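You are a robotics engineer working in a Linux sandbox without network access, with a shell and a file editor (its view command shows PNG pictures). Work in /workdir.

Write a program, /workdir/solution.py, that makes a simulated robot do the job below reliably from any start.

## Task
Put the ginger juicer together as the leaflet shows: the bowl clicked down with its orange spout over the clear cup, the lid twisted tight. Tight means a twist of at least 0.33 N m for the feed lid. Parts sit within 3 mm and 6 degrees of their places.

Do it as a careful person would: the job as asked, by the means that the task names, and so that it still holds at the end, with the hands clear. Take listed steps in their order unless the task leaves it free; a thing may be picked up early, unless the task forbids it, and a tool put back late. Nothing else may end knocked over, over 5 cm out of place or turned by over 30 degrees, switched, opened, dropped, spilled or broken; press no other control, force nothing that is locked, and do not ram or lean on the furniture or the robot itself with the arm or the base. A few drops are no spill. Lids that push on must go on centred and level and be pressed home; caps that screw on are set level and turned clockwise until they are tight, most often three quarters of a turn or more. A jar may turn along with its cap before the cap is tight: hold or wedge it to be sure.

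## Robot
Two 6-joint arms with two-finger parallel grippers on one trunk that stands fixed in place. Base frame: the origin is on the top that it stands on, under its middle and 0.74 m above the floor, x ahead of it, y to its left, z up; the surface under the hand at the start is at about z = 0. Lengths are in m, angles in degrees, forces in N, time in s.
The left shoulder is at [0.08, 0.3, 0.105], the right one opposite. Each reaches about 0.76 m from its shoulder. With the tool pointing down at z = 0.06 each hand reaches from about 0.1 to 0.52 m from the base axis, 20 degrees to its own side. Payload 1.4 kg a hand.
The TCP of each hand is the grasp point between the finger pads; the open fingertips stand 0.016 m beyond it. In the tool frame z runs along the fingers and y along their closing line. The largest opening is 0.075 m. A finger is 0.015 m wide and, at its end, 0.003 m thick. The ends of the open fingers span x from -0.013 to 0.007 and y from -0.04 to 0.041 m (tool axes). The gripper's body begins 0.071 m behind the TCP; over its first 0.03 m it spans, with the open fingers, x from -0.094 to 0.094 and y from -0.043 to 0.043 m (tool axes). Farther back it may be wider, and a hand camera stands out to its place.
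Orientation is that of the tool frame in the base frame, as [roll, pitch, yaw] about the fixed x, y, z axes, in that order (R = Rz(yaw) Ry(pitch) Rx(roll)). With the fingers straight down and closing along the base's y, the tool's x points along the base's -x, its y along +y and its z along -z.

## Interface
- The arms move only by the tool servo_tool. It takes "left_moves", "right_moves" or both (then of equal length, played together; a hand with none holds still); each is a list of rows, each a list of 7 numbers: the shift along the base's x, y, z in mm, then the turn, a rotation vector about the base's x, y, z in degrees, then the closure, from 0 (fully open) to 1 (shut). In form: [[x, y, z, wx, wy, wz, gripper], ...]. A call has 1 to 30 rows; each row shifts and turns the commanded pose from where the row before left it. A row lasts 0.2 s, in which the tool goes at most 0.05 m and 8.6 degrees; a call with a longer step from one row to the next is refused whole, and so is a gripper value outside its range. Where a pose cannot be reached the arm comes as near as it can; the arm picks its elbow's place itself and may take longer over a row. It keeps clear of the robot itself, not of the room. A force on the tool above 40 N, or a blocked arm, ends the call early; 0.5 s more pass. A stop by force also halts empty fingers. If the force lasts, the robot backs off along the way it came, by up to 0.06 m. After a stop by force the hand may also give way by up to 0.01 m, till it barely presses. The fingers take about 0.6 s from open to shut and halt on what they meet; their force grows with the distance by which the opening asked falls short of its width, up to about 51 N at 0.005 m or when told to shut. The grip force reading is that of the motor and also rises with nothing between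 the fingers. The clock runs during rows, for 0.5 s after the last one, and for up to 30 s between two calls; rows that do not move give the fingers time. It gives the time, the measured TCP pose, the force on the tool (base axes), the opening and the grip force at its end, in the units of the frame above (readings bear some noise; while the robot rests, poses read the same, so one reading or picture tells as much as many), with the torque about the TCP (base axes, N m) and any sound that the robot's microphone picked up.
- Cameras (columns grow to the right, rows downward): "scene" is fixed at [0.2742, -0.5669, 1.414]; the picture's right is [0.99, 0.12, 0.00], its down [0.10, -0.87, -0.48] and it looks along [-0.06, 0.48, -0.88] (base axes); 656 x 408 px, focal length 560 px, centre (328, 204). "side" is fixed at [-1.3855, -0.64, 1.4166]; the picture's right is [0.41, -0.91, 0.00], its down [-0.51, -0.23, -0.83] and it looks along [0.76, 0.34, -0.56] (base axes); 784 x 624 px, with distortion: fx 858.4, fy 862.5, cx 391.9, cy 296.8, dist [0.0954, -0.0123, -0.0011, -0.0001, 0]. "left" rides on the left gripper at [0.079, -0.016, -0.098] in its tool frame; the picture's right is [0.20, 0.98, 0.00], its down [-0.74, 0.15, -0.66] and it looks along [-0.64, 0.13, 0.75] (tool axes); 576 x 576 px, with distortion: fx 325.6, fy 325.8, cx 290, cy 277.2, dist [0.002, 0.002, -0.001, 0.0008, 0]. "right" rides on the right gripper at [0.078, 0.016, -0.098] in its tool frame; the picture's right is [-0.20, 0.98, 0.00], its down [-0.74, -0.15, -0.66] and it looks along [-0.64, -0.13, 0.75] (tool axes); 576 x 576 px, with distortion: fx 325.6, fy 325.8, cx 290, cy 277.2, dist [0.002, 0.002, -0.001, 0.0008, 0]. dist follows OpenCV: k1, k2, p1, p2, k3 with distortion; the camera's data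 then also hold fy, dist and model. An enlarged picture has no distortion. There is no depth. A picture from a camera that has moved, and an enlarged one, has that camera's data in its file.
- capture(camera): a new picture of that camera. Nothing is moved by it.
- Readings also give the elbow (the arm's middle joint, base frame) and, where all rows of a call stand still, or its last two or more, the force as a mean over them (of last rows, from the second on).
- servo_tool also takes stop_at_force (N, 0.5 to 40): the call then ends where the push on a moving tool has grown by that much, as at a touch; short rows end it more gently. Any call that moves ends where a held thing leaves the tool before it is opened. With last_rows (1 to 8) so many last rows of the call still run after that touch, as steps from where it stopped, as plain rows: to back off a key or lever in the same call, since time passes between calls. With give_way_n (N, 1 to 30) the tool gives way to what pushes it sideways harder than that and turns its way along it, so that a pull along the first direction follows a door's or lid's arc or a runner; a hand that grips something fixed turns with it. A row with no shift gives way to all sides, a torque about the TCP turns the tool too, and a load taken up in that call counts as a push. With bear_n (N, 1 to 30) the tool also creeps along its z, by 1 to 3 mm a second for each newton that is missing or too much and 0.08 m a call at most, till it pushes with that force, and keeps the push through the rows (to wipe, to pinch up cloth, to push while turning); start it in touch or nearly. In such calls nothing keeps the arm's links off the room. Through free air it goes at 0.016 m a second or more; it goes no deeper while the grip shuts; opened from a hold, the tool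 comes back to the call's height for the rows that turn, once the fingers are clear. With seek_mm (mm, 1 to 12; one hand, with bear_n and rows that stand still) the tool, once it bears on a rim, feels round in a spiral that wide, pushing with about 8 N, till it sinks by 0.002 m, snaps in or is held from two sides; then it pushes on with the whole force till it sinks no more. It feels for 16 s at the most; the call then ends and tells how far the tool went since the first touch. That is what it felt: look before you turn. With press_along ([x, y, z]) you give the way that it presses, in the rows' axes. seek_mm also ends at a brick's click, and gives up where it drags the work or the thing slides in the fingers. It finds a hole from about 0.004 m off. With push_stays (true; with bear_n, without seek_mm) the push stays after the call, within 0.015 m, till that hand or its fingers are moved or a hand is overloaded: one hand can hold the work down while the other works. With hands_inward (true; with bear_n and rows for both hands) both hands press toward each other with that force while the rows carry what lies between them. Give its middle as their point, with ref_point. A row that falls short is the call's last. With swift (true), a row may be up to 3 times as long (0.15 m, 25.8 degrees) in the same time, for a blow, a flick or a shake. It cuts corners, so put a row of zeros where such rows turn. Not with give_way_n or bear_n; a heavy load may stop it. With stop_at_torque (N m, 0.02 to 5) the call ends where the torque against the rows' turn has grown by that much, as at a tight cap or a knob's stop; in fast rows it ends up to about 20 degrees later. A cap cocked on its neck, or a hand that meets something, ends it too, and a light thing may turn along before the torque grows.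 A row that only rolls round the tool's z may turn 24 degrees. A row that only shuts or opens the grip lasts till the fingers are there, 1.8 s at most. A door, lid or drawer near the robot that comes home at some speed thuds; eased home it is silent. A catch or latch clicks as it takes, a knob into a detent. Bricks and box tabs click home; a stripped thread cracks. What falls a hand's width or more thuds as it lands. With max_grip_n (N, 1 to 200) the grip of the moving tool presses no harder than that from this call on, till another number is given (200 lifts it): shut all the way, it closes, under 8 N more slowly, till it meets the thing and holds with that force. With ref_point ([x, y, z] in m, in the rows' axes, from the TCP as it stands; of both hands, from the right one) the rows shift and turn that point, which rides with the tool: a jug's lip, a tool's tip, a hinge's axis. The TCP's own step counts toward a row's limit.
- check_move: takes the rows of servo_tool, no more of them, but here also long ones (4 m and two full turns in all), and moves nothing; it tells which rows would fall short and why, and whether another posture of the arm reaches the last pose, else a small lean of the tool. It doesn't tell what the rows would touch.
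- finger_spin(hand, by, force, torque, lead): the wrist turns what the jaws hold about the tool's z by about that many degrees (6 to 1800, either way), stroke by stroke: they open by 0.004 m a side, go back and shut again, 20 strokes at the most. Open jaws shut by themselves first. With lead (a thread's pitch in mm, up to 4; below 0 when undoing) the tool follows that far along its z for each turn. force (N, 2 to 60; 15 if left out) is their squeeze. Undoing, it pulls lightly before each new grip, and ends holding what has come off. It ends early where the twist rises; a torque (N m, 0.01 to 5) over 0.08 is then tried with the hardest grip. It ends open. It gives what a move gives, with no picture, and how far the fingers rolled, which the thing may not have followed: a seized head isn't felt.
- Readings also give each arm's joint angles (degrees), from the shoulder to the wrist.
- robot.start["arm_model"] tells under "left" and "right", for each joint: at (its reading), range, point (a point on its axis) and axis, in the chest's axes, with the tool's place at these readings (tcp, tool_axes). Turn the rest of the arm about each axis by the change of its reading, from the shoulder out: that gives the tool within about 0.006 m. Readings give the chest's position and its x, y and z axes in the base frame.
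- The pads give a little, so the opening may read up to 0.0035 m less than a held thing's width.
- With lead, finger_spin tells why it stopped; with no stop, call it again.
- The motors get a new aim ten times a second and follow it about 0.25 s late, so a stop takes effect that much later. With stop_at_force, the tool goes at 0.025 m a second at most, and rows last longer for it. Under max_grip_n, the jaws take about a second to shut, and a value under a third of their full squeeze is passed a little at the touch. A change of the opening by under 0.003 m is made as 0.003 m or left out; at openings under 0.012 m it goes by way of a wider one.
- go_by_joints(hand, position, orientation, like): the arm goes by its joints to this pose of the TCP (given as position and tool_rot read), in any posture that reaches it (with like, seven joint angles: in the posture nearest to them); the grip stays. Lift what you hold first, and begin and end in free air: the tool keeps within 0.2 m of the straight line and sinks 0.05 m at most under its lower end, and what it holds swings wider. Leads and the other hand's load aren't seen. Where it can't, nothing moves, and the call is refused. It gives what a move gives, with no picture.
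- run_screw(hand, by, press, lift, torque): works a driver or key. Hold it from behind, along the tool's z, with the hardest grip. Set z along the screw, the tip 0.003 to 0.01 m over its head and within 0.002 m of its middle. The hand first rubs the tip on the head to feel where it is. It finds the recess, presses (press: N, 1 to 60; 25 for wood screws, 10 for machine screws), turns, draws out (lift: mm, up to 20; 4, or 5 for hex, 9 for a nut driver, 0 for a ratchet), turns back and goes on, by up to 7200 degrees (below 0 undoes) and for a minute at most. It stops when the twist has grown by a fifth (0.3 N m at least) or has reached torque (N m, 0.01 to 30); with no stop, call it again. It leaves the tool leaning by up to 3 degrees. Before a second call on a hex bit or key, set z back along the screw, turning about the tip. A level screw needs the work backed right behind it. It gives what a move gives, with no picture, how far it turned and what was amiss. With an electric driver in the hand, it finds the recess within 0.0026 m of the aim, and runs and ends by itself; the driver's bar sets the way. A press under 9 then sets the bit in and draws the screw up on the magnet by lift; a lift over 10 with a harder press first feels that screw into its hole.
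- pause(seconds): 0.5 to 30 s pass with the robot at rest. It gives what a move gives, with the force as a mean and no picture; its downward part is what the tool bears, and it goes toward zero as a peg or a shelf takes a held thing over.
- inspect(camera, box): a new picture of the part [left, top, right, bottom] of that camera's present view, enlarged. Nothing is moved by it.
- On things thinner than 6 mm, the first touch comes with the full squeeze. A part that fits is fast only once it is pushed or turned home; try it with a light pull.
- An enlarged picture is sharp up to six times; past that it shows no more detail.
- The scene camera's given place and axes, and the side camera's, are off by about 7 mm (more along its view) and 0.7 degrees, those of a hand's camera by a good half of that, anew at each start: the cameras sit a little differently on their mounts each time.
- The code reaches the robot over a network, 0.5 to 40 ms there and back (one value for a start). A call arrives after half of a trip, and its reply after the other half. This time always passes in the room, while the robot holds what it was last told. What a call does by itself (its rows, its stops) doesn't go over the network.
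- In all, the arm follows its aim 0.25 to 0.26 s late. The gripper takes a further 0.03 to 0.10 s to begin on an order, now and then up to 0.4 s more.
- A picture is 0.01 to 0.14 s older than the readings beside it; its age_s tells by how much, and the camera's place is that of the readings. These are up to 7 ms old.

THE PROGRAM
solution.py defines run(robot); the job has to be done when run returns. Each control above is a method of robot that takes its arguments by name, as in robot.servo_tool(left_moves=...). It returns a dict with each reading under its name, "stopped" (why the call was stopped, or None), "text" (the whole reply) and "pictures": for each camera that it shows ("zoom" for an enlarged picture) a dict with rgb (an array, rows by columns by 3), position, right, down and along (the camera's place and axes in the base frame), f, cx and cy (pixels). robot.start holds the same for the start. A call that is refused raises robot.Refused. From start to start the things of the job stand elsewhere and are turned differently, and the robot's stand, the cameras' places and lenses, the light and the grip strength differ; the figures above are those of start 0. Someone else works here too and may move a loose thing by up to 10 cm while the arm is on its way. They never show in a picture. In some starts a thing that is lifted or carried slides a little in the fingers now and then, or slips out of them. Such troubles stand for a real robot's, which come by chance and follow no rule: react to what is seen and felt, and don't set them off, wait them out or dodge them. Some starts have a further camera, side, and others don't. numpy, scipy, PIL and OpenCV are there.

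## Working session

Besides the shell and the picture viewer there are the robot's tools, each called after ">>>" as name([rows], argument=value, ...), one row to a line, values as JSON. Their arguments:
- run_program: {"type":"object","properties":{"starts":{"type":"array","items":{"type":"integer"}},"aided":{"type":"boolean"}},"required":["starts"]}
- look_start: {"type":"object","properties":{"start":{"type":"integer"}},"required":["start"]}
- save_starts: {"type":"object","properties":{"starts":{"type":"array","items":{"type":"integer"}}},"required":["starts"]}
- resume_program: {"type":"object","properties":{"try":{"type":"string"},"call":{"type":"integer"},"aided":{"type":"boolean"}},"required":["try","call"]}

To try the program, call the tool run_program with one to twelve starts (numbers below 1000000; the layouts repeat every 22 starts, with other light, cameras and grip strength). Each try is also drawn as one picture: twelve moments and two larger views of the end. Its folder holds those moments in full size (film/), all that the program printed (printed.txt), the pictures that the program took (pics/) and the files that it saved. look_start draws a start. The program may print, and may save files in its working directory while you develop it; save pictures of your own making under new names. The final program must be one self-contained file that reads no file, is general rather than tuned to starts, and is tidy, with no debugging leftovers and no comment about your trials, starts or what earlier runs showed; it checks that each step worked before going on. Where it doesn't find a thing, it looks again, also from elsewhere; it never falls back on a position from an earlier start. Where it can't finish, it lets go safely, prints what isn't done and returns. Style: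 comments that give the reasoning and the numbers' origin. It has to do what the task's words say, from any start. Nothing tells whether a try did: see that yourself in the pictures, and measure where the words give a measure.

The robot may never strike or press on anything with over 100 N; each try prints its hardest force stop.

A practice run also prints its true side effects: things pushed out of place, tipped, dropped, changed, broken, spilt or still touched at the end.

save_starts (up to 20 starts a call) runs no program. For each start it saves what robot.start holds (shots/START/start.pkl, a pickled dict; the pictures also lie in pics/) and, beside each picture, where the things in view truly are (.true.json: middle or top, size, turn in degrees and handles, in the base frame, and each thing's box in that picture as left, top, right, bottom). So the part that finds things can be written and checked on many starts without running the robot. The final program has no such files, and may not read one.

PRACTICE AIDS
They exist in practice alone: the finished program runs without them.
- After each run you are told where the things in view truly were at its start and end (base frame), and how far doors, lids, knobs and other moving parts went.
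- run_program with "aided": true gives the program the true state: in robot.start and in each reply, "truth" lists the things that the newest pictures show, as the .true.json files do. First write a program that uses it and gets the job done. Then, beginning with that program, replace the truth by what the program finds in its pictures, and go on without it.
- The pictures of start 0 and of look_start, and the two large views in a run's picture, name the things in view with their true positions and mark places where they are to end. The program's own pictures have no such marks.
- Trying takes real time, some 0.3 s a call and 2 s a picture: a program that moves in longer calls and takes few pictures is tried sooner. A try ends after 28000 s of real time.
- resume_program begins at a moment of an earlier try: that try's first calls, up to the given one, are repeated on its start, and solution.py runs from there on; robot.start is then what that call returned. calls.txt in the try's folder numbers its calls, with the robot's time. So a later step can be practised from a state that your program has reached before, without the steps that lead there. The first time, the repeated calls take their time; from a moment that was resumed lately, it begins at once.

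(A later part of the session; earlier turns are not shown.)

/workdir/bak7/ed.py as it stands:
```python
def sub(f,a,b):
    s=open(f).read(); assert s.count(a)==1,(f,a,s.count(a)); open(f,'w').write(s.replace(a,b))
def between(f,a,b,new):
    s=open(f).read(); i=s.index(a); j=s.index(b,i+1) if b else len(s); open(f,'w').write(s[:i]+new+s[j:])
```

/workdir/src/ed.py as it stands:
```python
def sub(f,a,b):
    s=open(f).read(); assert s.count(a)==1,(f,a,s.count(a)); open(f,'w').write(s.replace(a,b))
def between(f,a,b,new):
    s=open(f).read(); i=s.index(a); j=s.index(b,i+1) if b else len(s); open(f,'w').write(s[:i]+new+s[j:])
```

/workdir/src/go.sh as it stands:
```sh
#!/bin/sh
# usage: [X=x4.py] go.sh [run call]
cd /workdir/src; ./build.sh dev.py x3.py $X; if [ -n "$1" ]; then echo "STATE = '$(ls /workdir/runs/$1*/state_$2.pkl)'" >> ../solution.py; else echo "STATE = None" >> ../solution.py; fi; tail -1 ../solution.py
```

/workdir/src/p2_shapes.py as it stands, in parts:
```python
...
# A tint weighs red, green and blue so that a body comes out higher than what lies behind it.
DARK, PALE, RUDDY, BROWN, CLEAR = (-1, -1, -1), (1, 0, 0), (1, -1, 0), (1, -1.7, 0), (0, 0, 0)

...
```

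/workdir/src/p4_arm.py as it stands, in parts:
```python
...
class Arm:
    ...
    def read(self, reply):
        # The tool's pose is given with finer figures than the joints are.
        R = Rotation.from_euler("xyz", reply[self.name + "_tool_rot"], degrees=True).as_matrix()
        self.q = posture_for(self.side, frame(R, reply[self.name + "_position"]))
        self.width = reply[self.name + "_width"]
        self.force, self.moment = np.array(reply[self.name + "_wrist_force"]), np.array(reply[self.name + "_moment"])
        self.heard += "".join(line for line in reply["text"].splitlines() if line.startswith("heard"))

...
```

>>> run_program(starts=[118,119,120,121,122,123], aided=true)

```text
start 118: the program ran to its end; ended at 1085 s after 517 calls; force stops 0; side effects: none; picture: runs/045_start118/film.png
truly, at the start (base frame, m): pulp cup middle [0.141, -0.083, 0.04], turned 179.0 degrees; juice cup middle [0.13, 0.12, 0.04], turned -76.0 degrees; wiper cage middle [0.262, 0.27, 0.035], turned -59.0 degrees; cone strainer middle [0.238, -0.314, 0.04], turned 168.0 degrees; juicer auger middle [0.464, -0.209, 0.041], turned 179.0 degrees; juicer pusher middle [0.242, 0.14, 0.042], turned 114.0 degrees; juicer bowl middle [0.43, 0.171, 0.033], turned -78.0 degrees; feed lid middle [0.434, -0.416, 0.05], turned 159.0 degrees; juicer base middle [0.33, -0.055, 0.076], turned -90.0 degrees; juicer leaflet middle [0.619, -0.055, 0.133], turned -90.0 degrees; drip pan middle [0.281, -0.596, 0.015], turned -65.0 degrees; cross bar middle [0.44, -0.62, 0.012], turned -87.0 degrees; walnut tray middle [0.22, 0.6, 0.014], turned -90.0 degrees
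truly, at the end (base frame, m): pulp cup middle [0.329, 0.053, 0.052], turned -163.0 degrees; juice cup middle [0.329, -0.163, 0.052], turned -107.0 degrees; wiper cage middle [0.331, -0.056, 0.155], turned -149.0 degrees; cone strainer middle [0.33, -0.056, 0.16], turned 166.0 degrees; juicer auger middle [0.329, -0.055, 0.165], turned 150.0 degrees; juicer pusher middle [0.33, -0.056, 0.258], turned 73.0 degrees; juicer bowl middle [0.33, -0.054, 0.148], turned -90.0 degrees; feed lid middle [0.33, -0.055, 0.221], turned 99.0 degrees; drip pan middle [0.281, -0.596, 0.015], turned -65.0 degrees; walnut tray middle [0.22, 0.6, 0.014], turned -90.0 degrees; cross bar middle [0.44, -0.62, 0.012], turned -87.0 degrees; honey press frame middle [0.33, -0.805, 0.08], turned -90.0 degrees; spindle rest middle [0.462, -0.835, 0.02], turned -90.0 degrees; honey press leaflet middle [0.619, -0.805, 0.133], turned -90.0 degrees
[517] The juicer is put together.

start 119: the program ran to its end; ended at 1163 s after 556 calls; force stops 0; side effects: none; picture: runs/045_start119/film.png
truly, at the start (base frame, m): pulp cup middle [0.251, -0.056, 0.04], turned 169.0 degrees; juice cup middle [0.182, 0.133, 0.04], turned -101.0 degrees; wiper cage middle [0.248, 0.421, 0.035], turned 75.0 degrees; cone strainer middle [0.171, -0.17, 0.04], turned -75.0 degrees; juicer auger middle [0.465, 0.084, 0.041], turned 178.0 degrees; juicer pusher middle [0.138, -0.051, 0.042], turned 81.0 degrees; juicer bowl middle [0.424, 0.385, 0.033], turned -80.0 degrees; feed lid middle [0.402, -0.11, 0.05], turned 129.0 degrees; juicer base middle [0.33, 0.145, 0.076], turned -90.0 degrees; cross bar middle [0.44, -0.42, 0.012], turned -87.0 degrees; drip pan middle [0.281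, -0.396, 0.015], turned -65.0 degrees; juicer leaflet middle [0.619, 0.145, 0.133], turned -90.0 degrees; honey press frame middle [0.33, -0.605, 0.08], turned -90.0 degrees; spindle rest middle [0.462, -0.635, 0.02], turned -90.0 degrees; honey press leaflet middle [0.619, -0.605, 0.133], turned -90.0 degrees
truly, at the end (base frame, m): pulp cup middle [0.329, 0.253, 0.052], turned 149.0 degrees; juice cup middle [0.33, 0.039, 0.052], turned -111.0 degrees; wiper cage middle [0.331, 0.144, 0.155], turned -25.0 degrees; cone strainer middle [0.33, 0.144, 0.16], turned 2.0 degrees; juicer auger middle [0.329, 0.145, 0.165], turned -148.0 degrees; juicer pusher middle [0.331, 0.145, 0.258], turned 132.0 degrees; juicer bowl middle [0.33, 0.146, 0.148], turned -90.0 degrees; feed lid middle [0.33, 0.145, 0.221], turned 11.0 degrees; honey press frame middle [0.33, -0.605, 0.08], turned -90.0 degrees; spindle rest middle [0.462, -0.635, 0.02], turned -90.0 degrees; comb basket middle [0.3, -0.81, 0.04], turned -90.0 degrees; drip pan middle [0.281, -0.396, 0.015], turned -65.0 degrees; cross bar middle [0.44, -0.42, 0.012], turned -87.0 degrees; walnut tray middle [0.22, 0.8, 0.014], turned -90.0 degrees; pressing plate middle [0.43, -0.805, 0.024], turned -90.0 degrees; honey press leaflet middle [0.619, -0.605, 0.133], turned -90.0 degrees
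[173] MOVED bowl between 172 and 173: [0.424, 0.385, 0.033] -> [0.436, 0.447, 0.033] tilt 0 mounted False
[175] Trying to set the bowl in its place: the bowl is no longer where it was.
[194] MOVED:   [194] find bowl in 4 views: (106.0,299.7,2.6) lean(-0.0,-0.0) yaw 8.6 | true[194] (106,302,0..66) tilt 0 yaw 8
[556] The juicer is put together.

start 120: the program ran to its end; ended at 1146 s after 544 calls; force stops 0; side effects: none; picture: runs/045_start120/film.png
truly, at the start (base frame, m): pulp cup middle [0.36, -0.17, 0.04], turned -89.0 degrees; juice cup middle [0.175, 0.116, 0.04], turned -105.0 degrees; wiper cage middle [0.281, 0.304, 0.035], turned -84.0 degrees; cone strainer middle [0.27, -0.205, 0.04], turned -90.0 degrees; juicer auger middle [0.464, -0.091, 0.041], turned -77.0 degrees; juicer pusher middle [0.113, -0.114, 0.042], turned 124.0 degrees; juicer bowl middle [0.441, 0.297, 0.033], turned -90.0 degrees; feed lid middle [0.457, -0.291, 0.05], turned -102.0 degrees; drip pan middle [0.281, -0.496, 0.015], turned -65.0 degrees; cross bar middle [0.44, -0.52, 0.012], turned -87.0 degrees; juicer base middle [0.33, 0.045, 0.076], turned -90.0 degrees; juicer leaflet middle [0.619, 0.045, 0.133], turned -90.0 degrees; honey press frame middle [0.33, -0.705, 0.08], turned -90.0 degrees
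truly, at the end (base frame, m): pulp cup middle [0.33, 0.153, 0.052], turned -20.0 degrees; juice cup middle [0.329, -0.062, 0.052], turned -110.0 degrees; wiper cage middle [0.329, 0.045, 0.155], turned -155.0 degrees; cone strainer middle [0.33, 0.045, 0.16], turned -61.0 degrees; juicer auger middle [0.33, 0.045, 0.165], turned -88.0 degrees; juicer pusher middle [0.329, 0.045, 0.258], turned 163.0 degrees; juicer bowl middle [0.33, 0.046, 0.148], turned -91.0 degrees; feed lid middle [0.33, 0.045, 0.221], turned -143.0 degrees; honey press frame middle [0.33, -0.705, 0.08], turned -90.0 degrees; drip pan middle [0.281, -0.496, 0.015], turned -65.0 degrees; walnut tray middle [0.22, 0.7, 0.014], turned -90.0 degrees; cross bar middle [0.44, -0.52, 0.012], turned -87.0 degrees; spindle rest middle [0.462, -0.735, 0.02], turned -90.0 degrees; honey press leaflet middle [0.619, -0.705, 0.133], turned -90.0 degrees; comb basket middle [0.3, -0.91, 0.04], turned -90.0 degrees; pressing plate middle [0.43, -0.905, 0.024], turned -90.0 degrees
[544] The juicer is put together.

start 121: the program ran to its end; ended at 1104 s after 517 calls; force stops 0; side effects: none; picture: runs/045_start121/film.png
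truly, at the start (base frame, m): pulp cup middle [0.103, -0.096, 0.04], turned -75.0 degrees; juice cup middle [0.172, 0.17, 0.04], turned -84.0 degrees; wiper cage middle [0.247, 0.31, 0.035], turned 58.0 degrees; cone strainer middle [0.188, -0.263, 0.04], turned 112.0 degrees; juicer auger middle [0.468, -0.002, 0.041], turned -92.0 degrees; juicer pusher middle [0.206, -0.067, 0.042], turned -99.0 degrees; juicer bowl middle [0.422, 0.267, 0.033], turned -87.0 degrees; feed lid middle [0.382, -0.321, 0.05], turned -172.0 degrees; drip pan middle [0.281, -0.496, 0.015], turned -65.0 degrees; cross bar middle [0.44, -0.52, 0.012], turned -87.0 degrees; juicer base middle [0.33, 0.045, 0.076], turned -90.0 degrees; juicer leaflet middle [0.619, 0.045, 0.133], turned -90.0 degrees; honey press frame middle [0.33, -0.705, 0.08], turned -90.0 degrees
truly, at the end (base frame, m): pulp cup middle [0.329, 0.153, 0.052], turned -45.0 degrees; juice cup middle [0.329, -0.063, 0.052], turned -113.0 degrees; wiper cage middle [0.329, 0.045, 0.155], turned 40.0 degrees; cone strainer middle [0.33, 0.045, 0.16], turned 99.0 degrees; juicer auger middle [0.33, 0.045, 0.165], turned -92.0 degrees; juicer pusher middle [0.33, 0.045, 0.258], turned -98.0 degrees; juicer bowl middle [0.33, 0.046, 0.148], turned -91.0 degrees; feed lid middle [0.33, 0.045, 0.221], turned 149.0 degrees; honey press frame middle [0.33, -0.705, 0.08], turned -90.0 degrees; drip pan middle [0.281, -0.496, 0.015], turned -65.0 degrees; walnut tray middle [0.22, 0.7, 0.014], turned -90.0 degrees; cross bar middle [0.44, -0.52, 0.012], turned -87.0 degrees; spindle rest middle [0.462, -0.735, 0.02], turned -90.0 degrees; honey press leaflet middle [0.619, -0.705, 0.133], turned -90.0 degrees; comb basket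 middle [0.3, -0.91, 0.04], turned -90.0 degrees; pressing plate middle [0.43, -0.905, 0.024], turned -90.0 degrees
[517] The juicer is put together.

start 122: the program ran to its end; ended at 1143 s after 559 calls; force stops 0; side effects: none; picture: runs/045_start122/film.png
truly, at the start (base frame, m): pulp cup middle [0.206, 0.041, 0.04], turned 3.0 degrees; juice cup middle [0.105, 0.036, 0.04], turned -43.0 degrees; wiper cage middle [0.161, 0.437, 0.035], turned 128.0 degrees; cone strainer middle [0.225, -0.08, 0.04], turned -109.0 degrees; juicer auger middle [0.345, -0.132, 0.041], turned 96.0 degrees; juicer pusher middle [0.196, 0.189, 0.042], turned -87.0 degrees; juicer bowl middle [0.409, 0.404, 0.033], turned -77.0 degrees; feed lid middle [0.494, -0.154, 0.05], turned -99.0 degrees; juicer base middle [0.33, 0.145, 0.076], turned -90.0 degrees; cross bar middle [0.44, -0.42, 0.012], turned -87.0 degrees; drip pan middle [0.281, -0.396, 0.015], turned -65.0 degrees; juicer leaflet middle [0.619, 0.145, 0.133], turned -90.0 degrees; honey press frame middle [0.33, -0.605, 0.08], turned -90.0 degrees; spindle rest middle [0.462, -0.635, 0.02], turned -90.0 degrees; honey press leaflet middle [0.619, -0.605, 0.133], turned -90.0 degrees
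truly, at the end (base frame, m): pulp cup middle [0.33, 0.252, 0.052], turned -29.0 degrees; juice cup middle [0.33, 0.037, 0.052], turned -85.0 degrees; wiper cage middle [0.331, 0.145, 0.155], turned 24.0 degrees; cone strainer middle [0.329, 0.144, 0.16], turned -32.0 degrees; juicer auger middle [0.33, 0.144, 0.165], turned 90.0 degrees; juicer pusher middle [0.33, 0.146, 0.258], turned -79.0 degrees; juicer bowl middle [0.33, 0.146, 0.148], turned -91.0 degrees; feed lid middle [0.33, 0.145, 0.221], turned 169.0 degrees; honey press frame middle [0.33, -0.605, 0.08], turned -90.0 degrees; spindle rest middle [0.462, -0.635, 0.02], turned -90.0 degrees; comb basket middle [0.3, -0.81, 0.04], turned -90.0 degrees; drip pan middle [0.281, -0.396, 0.015], turned -65.0 degrees; cross bar middle [0.44, -0.42, 0.012], turned -87.0 degrees; walnut tray middle [0.22, 0.8, 0.014], turned -90.0 degrees; honey press leaflet middle [0.619, -0.605, 0.133], turned -90.0 degrees; pressing plate middle [0.43, -0.805, 0.024], turned -90.0 degrees
[64] MOVED auger between 63 and 64: [0.345, -0.132, 0.041] -> [0.273, -0.16, 0.041] tilt 0 mounted False
[133] MOVED:   [133] find auger in 4 views: (-59.3,-304.9,-0.0) lean(-0.0,0.0) yaw 91.4 | true[133] (-57,-305,0..82) tilt 0 yaw -173
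[559] The juicer is put together.

start 123: the program ran to its end; ended at 1395 s after 650 calls; force stops 0; side effects: none; picture: runs/045_start123/film.png
truly, at the start (base frame, m): pulp cup middle [0.032, -0.123, 0.04], turned 77.0 degrees; juice cup middle [0.152, 0.2, 0.04], turned 64.0 degrees; wiper cage middle [0.128, 0.047, 0.035], turned -175.0 degrees; cone strainer middle [0.189, -0.364, 0.04], turned 32.0 degrees; juicer auger middle [0.455, -0.18, 0.041], turned -90.0 degrees; juicer pusher middle [0.195, -0.066, 0.042], turned 105.0 degrees; juicer bowl middle [0.415, 0.205, 0.033], turned -168.0 degrees; feed lid middle [0.409, -0.383, 0.05], turned -102.0 degrees; juicer base middle [0.33, -0.055, 0.076], turned -90.0 degrees; juicer leaflet middle [0.613, -0.123, 0.133], turned -91.0 degrees; drip pan middle [0.281, -0.596, 0.015], turned -65.0 degrees; cross bar middle [0.44, -0.62, 0.012], turned -87.0 degrees; walnut tray middle [0.22, 0.6, 0.014], turned -90.0 degrees
truly, at the end (base frame, m): pulp cup middle [0.329, 0.054, 0.052], turned 138.0 degrees; juice cup middle [0.329, -0.163, 0.052], turned -1.0 degrees; wiper cage middle [0.33, -0.054, 0.155], turned 163.0 degrees; cone strainer middle [0.33, -0.054, 0.16], turned 123.0 degrees; juicer auger middle [0.33, -0.055, 0.165], turned -92.0 degrees; juicer pusher middle [0.33, -0.055, 0.258], turned 107.0 degrees; juicer bowl middle [0.33, -0.054, 0.148], turned -91.0 degrees; feed lid middle [0.33, -0.055, 0.221], turned -153.0 degrees; drip pan middle [0.281, -0.596, 0.015], turned -65.0 degrees; walnut tray middle [0.22, 0.6, 0.014], turned -90.0 degrees; cross bar middle [0.44, -0.62, 0.012], turned -87.0 degrees; honey press frame middle [0.33, -0.805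, 0.08], turned -90.0 degrees; spindle rest middle [0.462, -0.835, 0.02], turned -90.0 degrees; honey press leaflet middle [0.619, -0.805, 0.133], turned -90.0 degrees
[187] MOVED bowl between 186 and 187: [0.415, 0.205, 0.033] -> [0.478, 0.186, 0.033] tilt 0 mounted False
[189] Trying to set the bowl in its place: the bowl is no longer where it was.
[208] MOVED:   [208] find bowl in 4 views: (149.9,240.5,-0.4) lean(-0.0,-0.0) yaw -76.8 | true[208] (148,241,0..66) tilt 0 yaw -75
[252] Trying to set the bowl in its place: the bowl cannot be set down as it lies in the hand.
[650] The juicer is put together.
```

```bash
cd /workdir/runs; grep -h "sits auger\|watch auger\|reach auger\|again auger\|recheck auger" 045*/dbg.txt | awk '{for(i=1;i<=NF;i++) if($i=="sup"){split($(i+1),a,"/"); s[$2]+=a[1]; n[$2]++}} END{for(k in s) print k, s[k]/n[k], n[k]}'; grep -n "bowl" 045_start123/dbg.txt | grep -v "bowl:" | sed -n 1,40p | cut -c1-200; grep -h "^HEX [-0-9]" 045*/dbg.txt | awk '{printf "%d/%.1f ", $2, $3}'; grep -h "cpu" 045*/dbg.txt | grep clear
```

```text
watch 0.633846 26
recheck 0.525 10
sits 0.3475 12
reach 0.671667 6
7:  [83] find bowl in 21 views: (85.8,261.3,-0.4) lean(0.0,0.0) yaw -78.4 | true[83] (85,260,0..66) tilt 0 yaw -78
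37:PLAN bowl left 30 [0.44 0.23]
38:  [183] recheck bowl (85.0,260.5,0.3) lean(0.0,0.0) yaw -77.9 sup 0.47/1.0 moved 1.3mm 0.5d  | true[183] (85,260,0..66) tilt 0 yaw -78
39:MOVED bowl between 186 and 187: [0.415, 0.205, 0.033] -> [0.478, 0.186, 0.033] tilt 0 mounted False
40:  [189] reach bowl (84.4,261.7,-0.2) lean(0.8,-1.1) yaw -75.8 sup 0.07/0.7 moved 1.4mm 2.4d  | true[189] (148,241,0..66) tilt 0 yaw -75
41:Trying to set the bowl in its place: the bowl is no longer where it was.
42:PLAN bowl left 30 [0.44 0.23]
43:  [197] recheck bowl (83.7,261.0,2.2) lean(-0.1,-0.1) yaw -81.6 sup 0.06/1.0 moved 2.6mm 3.8d  | true[197] (148,241,0..66) tilt 0 yaw -75
44:MOVED:   [208] find bowl in 4 views: (149.9,240.5,-0.4) lean(-0.0,-0.0) yaw -76.8 | true[208] (148,241,0..66) tilt 0 yaw -75
45:PLAN bowl left 30 [0.44 0.23]
46:  [214] recheck bowl (148.7,240.3,0.9) lean(-0.1,0.0) yaw -75.0 sup 0.45/1.0 moved 1.7mm 1.8d  | true[214] (148,241,0..66) tilt 0 yaw -75
47:  [220] reach bowl (148.6,241.0,2.1) lean(-0.3,0.0) yaw -77.3 sup 0.45/0.7 moved 2.2mm 2.2d  | true[220] (148,241,0..66) tilt 0 yaw -75
48:  [225] watch bowl (151.1,237.9,133.3) lean(0.0,0.5) yaw -74.1 sup 0.41/0.7 moved 3.8mm 3.4d  | true[225] (151,239,130..198) tilt 1 yaw -72
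49:  [229] watch bowl (104.2,277.3,126.1) lean(0.7,-0.1) yaw 21.8 sup 0.39/0.7 moved 0.3mm 3.0d  | true[229] (103,274,123..193) tilt 1 yaw 21
50:PLAN bowl left 30 None
51:  [241] recheck bowl (105.4,276.8,-1.0) lean(-0.0,0.0) yaw 16.6 sup 0.43/1.0 moved 2.7mm 2.4d  | true[241] (104,277,0..66) tilt 0 yaw 16
52:  [247] reach bowl (105.3,276.0,0.4) lean(-0.1,0.1) yaw 16.5 sup 0.45/0.8 moved 0.9mm 0.2d  | true[247] (104,277,0..66) tilt 0 yaw 16
53:  [252] watch bowl (109.0,274.0,124.2) lean(-3.3,1.8) yaw 14.2 sup 0.40/0.7 moved 8.5mm 5.2d  | true[252] (104,275,117..196) tilt 3 yaw 12
54:  [252] watch bowl (109.0,273.9,124.2) lean(-3.3,1.9) yaw 14.1 sup 0.41/0.7 moved 4.6mm 4.2d  | true[252] (104,275,117..196) tilt 3 yaw 12
55:Trying to set the bowl in its place: the bowl cannot be set down as it lies in the hand.
56:  [257] watch bowl (-31.6,338.0,131.4) lean(-0.4,0.6) yaw 68.5 sup 0.42/0.7 moved 0.7mm 0.6d  | true[257] (-35,336,130..198) tilt 1 yaw 67
57:PLAN bowl left 30 None
58:  [269] recheck bowl (-31.3,339.7,-0.6) lean(-0.1,-0.0) yaw 67.9 sup 0.43/1.0 moved 1.5mm 1.4d  | true[269] (-33,337,0..66) tilt 0 yaw 68
59:  [275] reach bowl (-31.5,339.6,0.1) lean(-0.1,-0.1) yaw 68.3 sup 0.49/0.8 moved 0.3mm 0.4d  | true[275] (-33,337,0..66) tilt 0 yaw 68
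60:  [280] watch bowl (-27.1,342.9,128.3) lean(-0.4,-2.3) yaw 65.7 sup 0.43/0.7 moved 6.0mm 3.5d  | true[280] (-31,338,124..198) tilt 2 yaw 65
61:  [280] watch bowl (-30.3,341.9,130.9) lean(2.0,-0.9) yaw 66.5 sup 0.29/0.7 moved 2.9mm 2.3d  | true[280] (-31,338,124..198) tilt 2 yaw 65
62:  [287] watch bowl (0.2,0.5,183.2) lean(-0.1,0.1) yaw -0.7 sup 0.39/0.7 moved 0.7mm 0.6d  | true[287] (0,2,182..250) tilt 0 yaw 0
63:  [291] watch bowl (1.0,1.8,164.3) lean(0.5,-1.1) yaw -0.2 sup 0.39/1.5 moved 1.5mm 0.5d base:0.56/0.8 | true[291] (0,1,161..234) tilt 1 yaw 0
64:  [296] watch bowl (0.3,0.9,153.1) lean(0.5,-0.2) yaw 0.6 sup 0.42/1.4 moved 0.6mm 0.4d base:0.59/0.8 | true[296] (-1,1,152..220) tilt 1 yaw 1
65:GATE bowl 0 -1.6
66:  [302] watch bowl (-0.8,0.7,130.7) lean(0.1,-0.2) yaw 0.6 sup 0.38/1.4 moved 1.4mm 0.6d base:0.49/0.9 | true[302] (-1,1,130..198) tilt 0 yaw 0
67:GATE bowl 0 -1.2
68:  [310] sits bowl (-0.5,0.5,116.0) lean(0.3,0.0) yaw 0.4 sup 0.41/1.7 moved 1.2mm 0.5d base:0.49/0.9 | true[310] (0,1,116..182) tilt 0 yaw -1
69:  [310] sits bowl (-0.5,0.5,116.0) lean(0.3,0.0) yaw 0.3 sup 0.41/1.7 moved 1.2mm 0.6d base:0.49/0.9 | true[310] (0,1,116..182) tilt 0 yaw -1
70:SITS bowl 0.5907873677167634 0.9571102004260479 0.3081706936728869 0.4095864257989076
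71:== checkpoint set the bowl in its place cpu 131: call 310
75:== checkpoint click the bowl down cpu 132: call 323
14/17.3 -7/14.2 0/15.8 21/8.9 0/13.3 14/9.3 == checkpoint take the hands clear cpu 125: call 517
== checkpoint take the hands clear cpu 128: call 556
== checkpoint take the hands clear cpu 129: call 544
== checkpoint take the hands clear cpu 122: call 517
== checkpoint take the hands clear cpu 127: call 559
== checkpoint take the hands clear cpu 162: call 650
```

```bash
cd /workdir/runs; grep -h "sits auger" 045*/dbg.txt | cut -c1-120; python3 - <<'EOF'
import cv2,numpy as np,re,glob
ims=[]
for d in sorted(glob.glob('/workdir/runs/045*'))[:4]:
    n=int(re.search(r'\[(\d+)\] sits auger',open(d+'/dbg.txt').read()).group(1))
    im=cv2.imread(f'{d}/fit_{n:04d}.jpg'); ims.append(cv2.resize(im,(900,450)))
cv2.imwrite('/tmp/a.png',np.vstack([np.hstack(ims[:2]),np.hstack(ims[2:])]))
EOF
```

```text
  [377] sits auger (-0.2,0.7,123.8) lean(-0.3,0.4) yaw 69.0 sup 0.34/2.0 moved 0.8mm 0.5d base:0.57/0.5 bowl:0.43/1.5 ca
  [377] sits auger (1.1,1.4,123.9) lean(-1.2,-0.1) yaw 68.8 sup 0.31/2.0 moved 7.2mm 0.6d base:0.57/0.5 bowl:0.43/1.5 ca
  [411] sits auger (-0.5,0.2,124.1) lean(0.2,0.2) yaw 148.0 sup 0.33/1.7 moved 0.6mm 0.3d base:0.56/0.5 bowl:0.55/1.5 ca
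  [411] sits auger (-0.2,0.4,124.1) lean(-0.1,0.0) yaw 148.2 sup 0.31/1.7 moved 2.4mm 0.4d base:0.56/0.5 bowl:0.55/1.5 c
  [399] sits auger (0.3,-0.4,124.2) lean(0.1,0.1) yaw 85.0 sup 0.33/1.7 moved 0.5mm 0.2d base:0.65/0.4 bowl:0.53/1.5 cag
  [399] sits auger (0.2,-0.3,124.3) lean(0.3,0.0) yaw 85.0 sup 0.31/1.7 moved 1.9mm 0.3d base:0.65/0.4 bowl:0.53/1.5 cag
  [377] sits auger (0.7,0.2,124.4) lean(0.2,0.1) yaw 66.0 sup 0.37/1.6 moved 0.8mm 0.2d base:0.58/0.6 bowl:0.44/1.5 cage
  [377] sits auger (0.7,0.2,124.4) lean(0.2,0.1) yaw 66.0 sup 0.37/1.6 moved 0.9mm 0.2d base:0.58/0.6 bowl:0.44/1.5 cage
  [404] sits auger (0.3,-0.9,123.8) lean(-0.4,0.1) yaw 95.0 sup 0.41/2.0 moved 1.0mm 0.4d base:0.51/0.4 bowl:0.48/1.5 ca
  [404] sits auger (0.9,0.1,124.0) lean(-0.9,-0.7) yaw 94.7 sup 0.38/2.0 moved 2.9mm 1.0d base:0.51/0.4 bowl:0.48/1.5 ca
  [467] sits auger (-0.3,-0.8,124.3) lean(0.1,0.1) yaw 69.0 sup 0.35/1.8 moved 0.9mm 0.1d base:0.39/0.4 bowl:0.40/1.5 ca
  [467] sits auger (0.8,-0.9,124.4) lean(-0.6,0.3) yaw 69.1 sup 0.36/1.8 moved 2.6mm 0.5d base:0.39/0.4 bowl:0.39/1.5 ca
```

View /tmp/a.png

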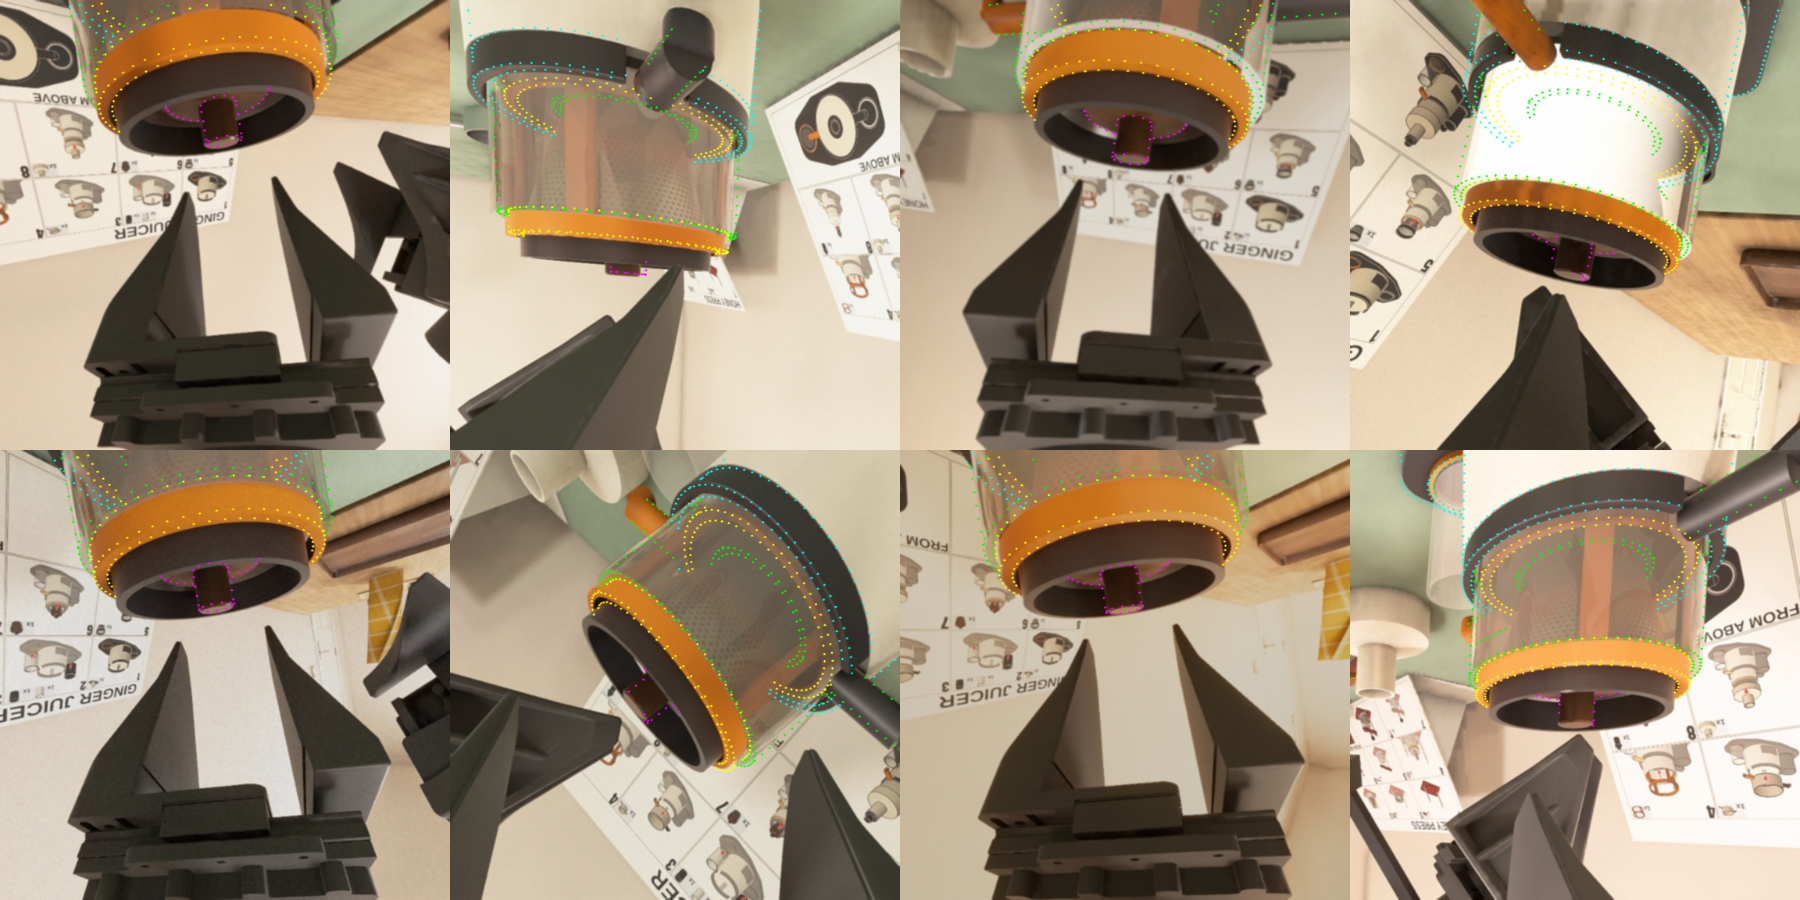

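```bash
cd /workdir/src; cat > /tmp/e.py <<'EOF'
from ed import *
sub('p2_shapes.py', '(1, -1.7, 0)', '(1, -1.45, 0)')
EOF
PYTHONPATH=. python3 /tmp/e.py; ./go.sh
```

```text
STATE = None
```

>>> run_program(starts=[124,125,126,127,128,129], aided=true)

```text
start 124: the program ran to its end; ended at 1169 s after 554 calls; force stops 0; side effects: none; picture: runs/046_start124/film.png
truly, at the start (base frame, m): pulp cup middle [0.115, -0.068, 0.04], turned -118.0 degrees; juice cup middle [0.162, 0.215, 0.04], turned -8.0 degrees; wiper cage middle [0.259, 0.335, 0.035], turned 108.0 degrees; cone strainer middle [0.225, -0.233, 0.04], turned 144.0 degrees; juicer auger middle [0.466, -0.111, 0.041], turned -103.0 degrees; juicer pusher middle [0.131, 0.077, 0.042], turned -38.0 degrees; juicer bowl middle [0.43, 0.271, 0.033], turned -78.0 degrees; feed lid middle [0.437, -0.286, 0.05], turned -143.0 degrees; drip pan middle [0.281, -0.496, 0.015], turned -65.0 degrees; cross bar middle [0.44, -0.52, 0.012], turned -87.0 degrees; juicer base middle [0.33, 0.045, 0.076], turned -90.0 degrees; juicer leaflet middle [0.619, 0.045, 0.133], turned -90.0 degrees; honey press frame middle [0.33, -0.705, 0.08], turned -90.0 degrees
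truly, at the end (base frame, m): pulp cup middle [0.329, 0.152, 0.052], turned -58.0 degrees; juice cup middle [0.33, -0.064, 0.052], turned -38.0 degrees; wiper cage middle [0.331, 0.045, 0.155], turned 19.0 degrees; cone strainer middle [0.33, 0.045, 0.16], turned -175.0 degrees; juicer auger middle [0.329, 0.045, 0.165], turned -93.0 degrees; juicer pusher middle [0.329, 0.045, 0.258], turned -108.0 degrees; juicer bowl middle [0.33, 0.046, 0.148], turned -90.0 degrees; feed lid middle [0.33, 0.045, 0.221], turned 178.0 degrees; honey press frame middle [0.33, -0.705, 0.08], turned -90.0 degrees; drip pan middle [0.281, -0.496, 0.015], turned -65.0 degrees; walnut tray middle [0.22, 0.7, 0.014], turned -90.0 degrees; cross bar middle [0.44, -0.52, 0.012], turned -87.0 degrees; spindle rest middle [0.462, -0.735, 0.02], turned -90.0 degrees; honey press leaflet middle [0.619, -0.705, 0.133], turned -90.0 degrees; comb basket middle [0.3, -0.91, 0.04], turned -90.0 degrees; pressing plate middle [0.43, -0.905, 0.024], turned -90.0 degrees
[554] The juicer is put together.

start 125: the program ran to its end; ended at 1105 s after 528 calls; force stops 0; side effects: none; picture: runs/046_start125/film.png
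truly, at the start (base frame, m): pulp cup middle [0.074, -0.094, 0.04], turned 36.0 degrees; juice cup middle [0.263, 0.157, 0.04], turned -87.0 degrees; wiper cage middle [0.288, 0.257, 0.035], turned 0.0 degrees; cone strainer middle [0.218, -0.29, 0.04], turned 166.0 degrees; juicer auger middle [0.457, -0.121, 0.041], turned -88.0 degrees; juicer pusher middle [0.193, -0.034, 0.042], turned -81.0 degrees; juicer bowl middle [0.431, 0.187, 0.033], turned -93.0 degrees; feed lid middle [0.498, -0.389, 0.05], turned 126.0 degrees; juicer base middle [0.33, -0.055, 0.076], turned -90.0 degrees; juicer leaflet middle [0.619, -0.055, 0.133], turned -90.0 degrees; drip pan middle [0.281, -0.596, 0.015], turned -65.0 degrees; cross bar middle [0.44, -0.62, 0.012], turned -87.0 degrees; walnut tray middle [0.22, 0.6, 0.014], turned -90.0 degrees
truly, at the end (base frame, m): pulp cup middle [0.329, 0.053, 0.052], turned 97.0 degrees; juice cup middle [0.33, -0.163, 0.052], turned -47.0 degrees; wiper cage middle [0.33, -0.055, 0.155], turned -90.0 degrees; cone strainer middle [0.33, -0.057, 0.16], turned 159.0 degrees; juicer auger middle [0.33, -0.055, 0.165], turned -91.0 degrees; juicer pusher middle [0.329, -0.055, 0.258], turned -81.0 degrees; juicer bowl middle [0.33, -0.054, 0.148], turned -90.0 degrees; feed lid middle [0.33, -0.055, 0.221], turned 67.0 degrees; drip pan middle [0.281, -0.596, 0.015], turned -65.0 degrees; walnut tray middle [0.22, 0.6, 0.014], turned -90.0 degrees; cross bar middle [0.44, -0.62, 0.012], turned -87.0 degrees; honey press frame middle [0.33, -0.805, 0.08], turned -90.0 degrees; spindle rest middle [0.462, -0.835, 0.02], turned -90.0 degrees; honey press leaflet middle [0.619, -0.805, 0.133], turned -90.0 degrees
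[528] The juicer is put together.

start 126: the program ran to its end; ended at 1262 s after 598 calls; force stops 0; side effects: none; picture: runs/046_start126/film.png
truly, at the start (base frame, m): pulp cup middle [0.138, -0.165, 0.04], turned 105.0 degrees; juice cup middle [0.166, -0.01, 0.04], turned 165.0 degrees; wiper cage middle [0.203, 0.239, 0.035], turned 161.0 degrees; cone strainer middle [0.234, -0.375, 0.04], turned 7.0 degrees; juicer auger middle [0.46, -0.168, 0.041], turned -87.0 degrees; juicer pusher middle [0.154, 0.095, 0.042], turned -126.0 degrees; juicer bowl middle [0.375, 0.249, 0.033], turned -96.0 degrees; feed lid middle [0.426, -0.387, 0.05], turned 85.0 degrees; juicer base middle [0.33, -0.055, 0.076], turned -90.0 degrees; drip pan middle [0.281, -0.596, 0.015], turned -65.0 degrees; juicer leaflet middle [0.61, -0.021, 0.133], turned -89.0 degrees; cross bar middle [0.44, -0.62, 0.012], turned -87.0 degrees; walnut tray middle [0.22, 0.6, 0.014], turned -90.0 degrees
truly, at the end (base frame, m): pulp cup middle [0.33, 0.052, 0.052], turned 48.0 degrees; juice cup middle [0.329, -0.163, 0.052], turned -175.0 degrees; wiper cage middle [0.331, -0.054, 0.155], turned 141.0 degrees; cone strainer middle [0.331, -0.055, 0.16], turned 100.0 degrees; juicer auger middle [0.329, -0.055, 0.165], turned -91.0 degrees; juicer pusher middle [0.33, -0.055, 0.258], turned 164.0 degrees; juicer bowl middle [0.33, -0.054, 0.148], turned -91.0 degrees; feed lid middle [0.33, -0.055, 0.221], turned 35.0 degrees; drip pan middle [0.281, -0.596, 0.015], turned -65.0 degrees; walnut tray middle [0.22, 0.6, 0.014], turned -90.0 degrees; cross bar middle [0.44, -0.62, 0.012], turned -87.0 degrees; honey press frame middle [0.33, -0.805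, 0.08], turned -90.0 degrees; spindle rest middle [0.462, -0.835, 0.02], turned -90.0 degrees; honey press leaflet middle [0.619, -0.805, 0.133], turned -90.0 degrees
[140]   [140] STOPPED stopped in row 16 (left hand): the held thing left the tool; the commanded pose is now the measured one
[141] Trying to set the pulp cup in its place: the left arm was stopped: stopped in row 16 (left hand): the held thing left the tool; the commanded pose is now the measured one.
[156] MOVED:   [156] find pulp cup in 3 views: (-153.8,-128.3,24.0) lean(53.0,-21.6) yaw 75.0 | true[156] (-116,-144,-11..65) tilt 88 yaw 159
[598] The juicer is put together.

start 127: the program ran to its end; ended at 1371 s after 648 calls; force stops 0; side effects: none; picture: runs/046_start127/film.png
truly, at the start (base frame, m): pulp cup middle [0.094, 0.102, 0.04], turned 38.0 degrees; juice cup middle [0.158, 0.332, 0.04], turned 106.0 degrees; wiper cage middle [0.168, 0.458, 0.035], turned -33.0 degrees; cone strainer middle [0.132, -0.072, 0.04], turned 134.0 degrees; juicer auger middle [0.461, 0.021, 0.041], turned -94.0 degrees; juicer pusher middle [0.448, 0.133, 0.042], turned 91.0 degrees; juicer bowl middle [0.431, 0.457, 0.033], turned -174.0 degrees; feed lid middle [0.488, -0.159, 0.05], turned 154.0 degrees; juicer base middle [0.33, 0.145, 0.076], turned -90.0 degrees; cross bar middle [0.44, -0.42, 0.012], turned -87.0 degrees; drip pan middle [0.281, -0.396, 0.015], turned -65.0 degrees; juicer leaflet middle [0.612, 0.161, 0.133], turned -90.0 degrees; honey press frame middle [0.33, -0.605, 0.08], turned -90.0 degrees; spindle rest middle [0.462, -0.635, 0.02], turned -90.0 degrees; honey press leaflet middle [0.619, -0.605, 0.133], turned -90.0 degrees
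truly, at the end (base frame, m): pulp cup middle [0.331, 0.254, 0.052], turned 91.0 degrees; juice cup middle [0.329, 0.037, 0.052], turned -54.0 degrees; wiper cage middle [0.329, 0.144, 0.155], turned -83.0 degrees; cone strainer middle [0.33, 0.145, 0.16], turned -146.0 degrees; juicer auger middle [0.33, 0.145, 0.165], turned -150.0 degrees; juicer pusher middle [0.329, 0.145, 0.258], turned 167.0 degrees; juicer bowl middle [0.33, 0.146, 0.148], turned -90.0 degrees; feed lid middle [0.33, 0.145, 0.221], turned 114.0 degrees; honey press frame middle [0.33, -0.605, 0.08], turned -90.0 degrees; spindle rest middle [0.462, -0.635, 0.02], turned -90.0 degrees; comb basket middle [0.3, -0.81, 0.04], turned -90.0 degrees; walnut tray middle [0.22, 0.8, 0.014], turned -90.0 degrees; drip pan middle [0.281, -0.396, 0.015], turned -65.0 degrees; pressing plate middle [0.43, -0.805, 0.024], turned -90.0 degrees; cross bar middle [0.44, -0.42, 0.012], turned -87.0 degrees; honey press leaflet middle [0.619, -0.605, 0.133], turned -90.0 degrees
[586] Trying to set the pusher in its place: the fingers missed the pusher: they are 46 mm apart.
[600] MOVED:   [600] find pusher in 3 views: (-190.3,-104.5,-0.0) lean(-0.0,0.0) yaw 90.3 | true[600] (-188,-102,0..83) tilt 0 yaw -178
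[648] The juicer is put together.

start 128: the program ran to its end; ended at 1094 s after 516 calls; force stops 0; side effects: none; picture: runs/046_start128/film.png
truly, at the start (base frame, m): pulp cup middle [0.172, 0.094, 0.04], turned 179.0 degrees; juice cup middle [0.19, 0.235, 0.04], turned -5.0 degrees; wiper cage middle [0.183, 0.433, 0.035], turned 130.0 degrees; cone strainer middle [0.212, -0.211, 0.04], turned -128.0 degrees; juicer auger middle [0.469, -0.001, 0.041], turned -100.0 degrees; juicer pusher middle [0.19, -0.056, 0.042], turned -69.0 degrees; juicer bowl middle [0.43, 0.371, 0.033], turned -78.0 degrees; feed lid middle [0.499, -0.156, 0.05], turned -82.0 degrees; juicer base middle [0.33, 0.145, 0.076], turned -90.0 degrees; cross bar middle [0.44, -0.42, 0.012], turned -87.0 degrees; drip pan middle [0.281, -0.396, 0.015], turned -65.0 degrees; juicer leaflet middle [0.619, 0.145, 0.133], turned -90.0 degrees; honey press frame middle [0.33, -0.605, 0.08], turned -90.0 degrees; spindle rest middle [0.462, -0.635, 0.02], turned -90.0 degrees; honey press leaflet middle [0.619, -0.605, 0.133], turned -90.0 degrees
truly, at the end (base frame, m): pulp cup middle [0.329, 0.252, 0.052], turned 138.0 degrees; juice cup middle [0.33, 0.037, 0.052], turned 14.0 degrees; wiper cage middle [0.33, 0.145, 0.155], turned 18.0 degrees; cone strainer middle [0.33, 0.144, 0.16], turned -123.0 degrees; juicer auger middle [0.33, 0.145, 0.165], turned -150.0 degrees; juicer pusher middle [0.329, 0.146, 0.258], turned -41.0 degrees; juicer bowl middle [0.33, 0.146, 0.148], turned -91.0 degrees; feed lid middle [0.33, 0.145, 0.221], turned -123.0 degrees; honey press frame middle [0.33, -0.605, 0.08], turned -90.0 degrees; spindle rest middle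 [0.462, -0.635, 0.02], turned -90.0 degrees; comb basket middle [0.3, -0.81, 0.04], turned -90.0 degrees; drip pan middle [0.281, -0.396, 0.015], turned -65.0 degrees; cross bar middle [0.44, -0.42, 0.012], turned -87.0 degrees; walnut tray middle [0.22, 0.8, 0.014], turned -90.0 degrees; honey press leaflet middle [0.619, -0.605, 0.133], turned -90.0 degrees; pressing plate middle [0.43, -0.805, 0.024], turned -90.0 degrees
[516] The juicer is put together.

start 129: the program ran to its end; ended at 1083 s after 525 calls; force stops 0; side effects: none; picture: runs/046_start129/film.png
truly, at the start (base frame, m): pulp cup middle [0.18, -0.128, 0.04], turned 16.0 degrees; juice cup middle [0.061, -0.117, 0.04], turned -18.0 degrees; wiper cage middle [0.103, 0.129, 0.035], turned 141.0 degrees; cone strainer middle [0.255, -0.326, 0.04], turned 37.0 degrees; juicer auger middle [0.466, -0.216, 0.041], turned -80.0 degrees; juicer pusher middle [0.142, -0.011, 0.042], turned 155.0 degrees; juicer bowl middle [0.411, 0.171, 0.033], turned -90.0 degrees; feed lid middle [0.436, -0.401, 0.05], turned 4.0 degrees; juicer base middle [0.33, -0.055, 0.076], turned -90.0 degrees; juicer leaflet middle [0.619, -0.055, 0.133], turned -90.0 degrees; drip pan middle [0.281, -0.596, 0.015], turned -65.0 degrees; cross bar middle [0.44, -0.62, 0.012], turned -87.0 degrees; walnut tray middle [0.22, 0.6, 0.014], turned -90.0 degrees
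truly, at the end (base frame, m): pulp cup middle [0.329, 0.052, 0.052], turned 48.0 degrees; juice cup middle [0.329, -0.162, 0.052], turned 3.0 degrees; wiper cage middle [0.329, -0.054, 0.155], turned 58.0 degrees; cone strainer middle [0.33, -0.055, 0.16], turned 118.0 degrees; juicer auger middle [0.33, -0.055, 0.165], turned -87.0 degrees; juicer pusher middle [0.33, -0.056, 0.258], turned -164.0 degrees; juicer bowl middle [0.33, -0.054, 0.148], turned -91.0 degrees; feed lid middle [0.33, -0.055, 0.221], turned -56.0 degrees; drip pan middle [0.281, -0.596, 0.015], turned -65.0 degrees; walnut tray middle [0.22, 0.6, 0.014], turned -90.0 degrees; cross bar middle [0.44, -0.62, 0.012], turned -87.0 degrees; honey press frame middle [0.33, -0.805, 0.08], turned -90.0 degrees; spindle rest middle [0.462, -0.835, 0.02], turned -90.0 degrees; honey press leaflet middle [0.619, -0.805, 0.133], turned -90.0 degrees
[525] The juicer is put together.
```

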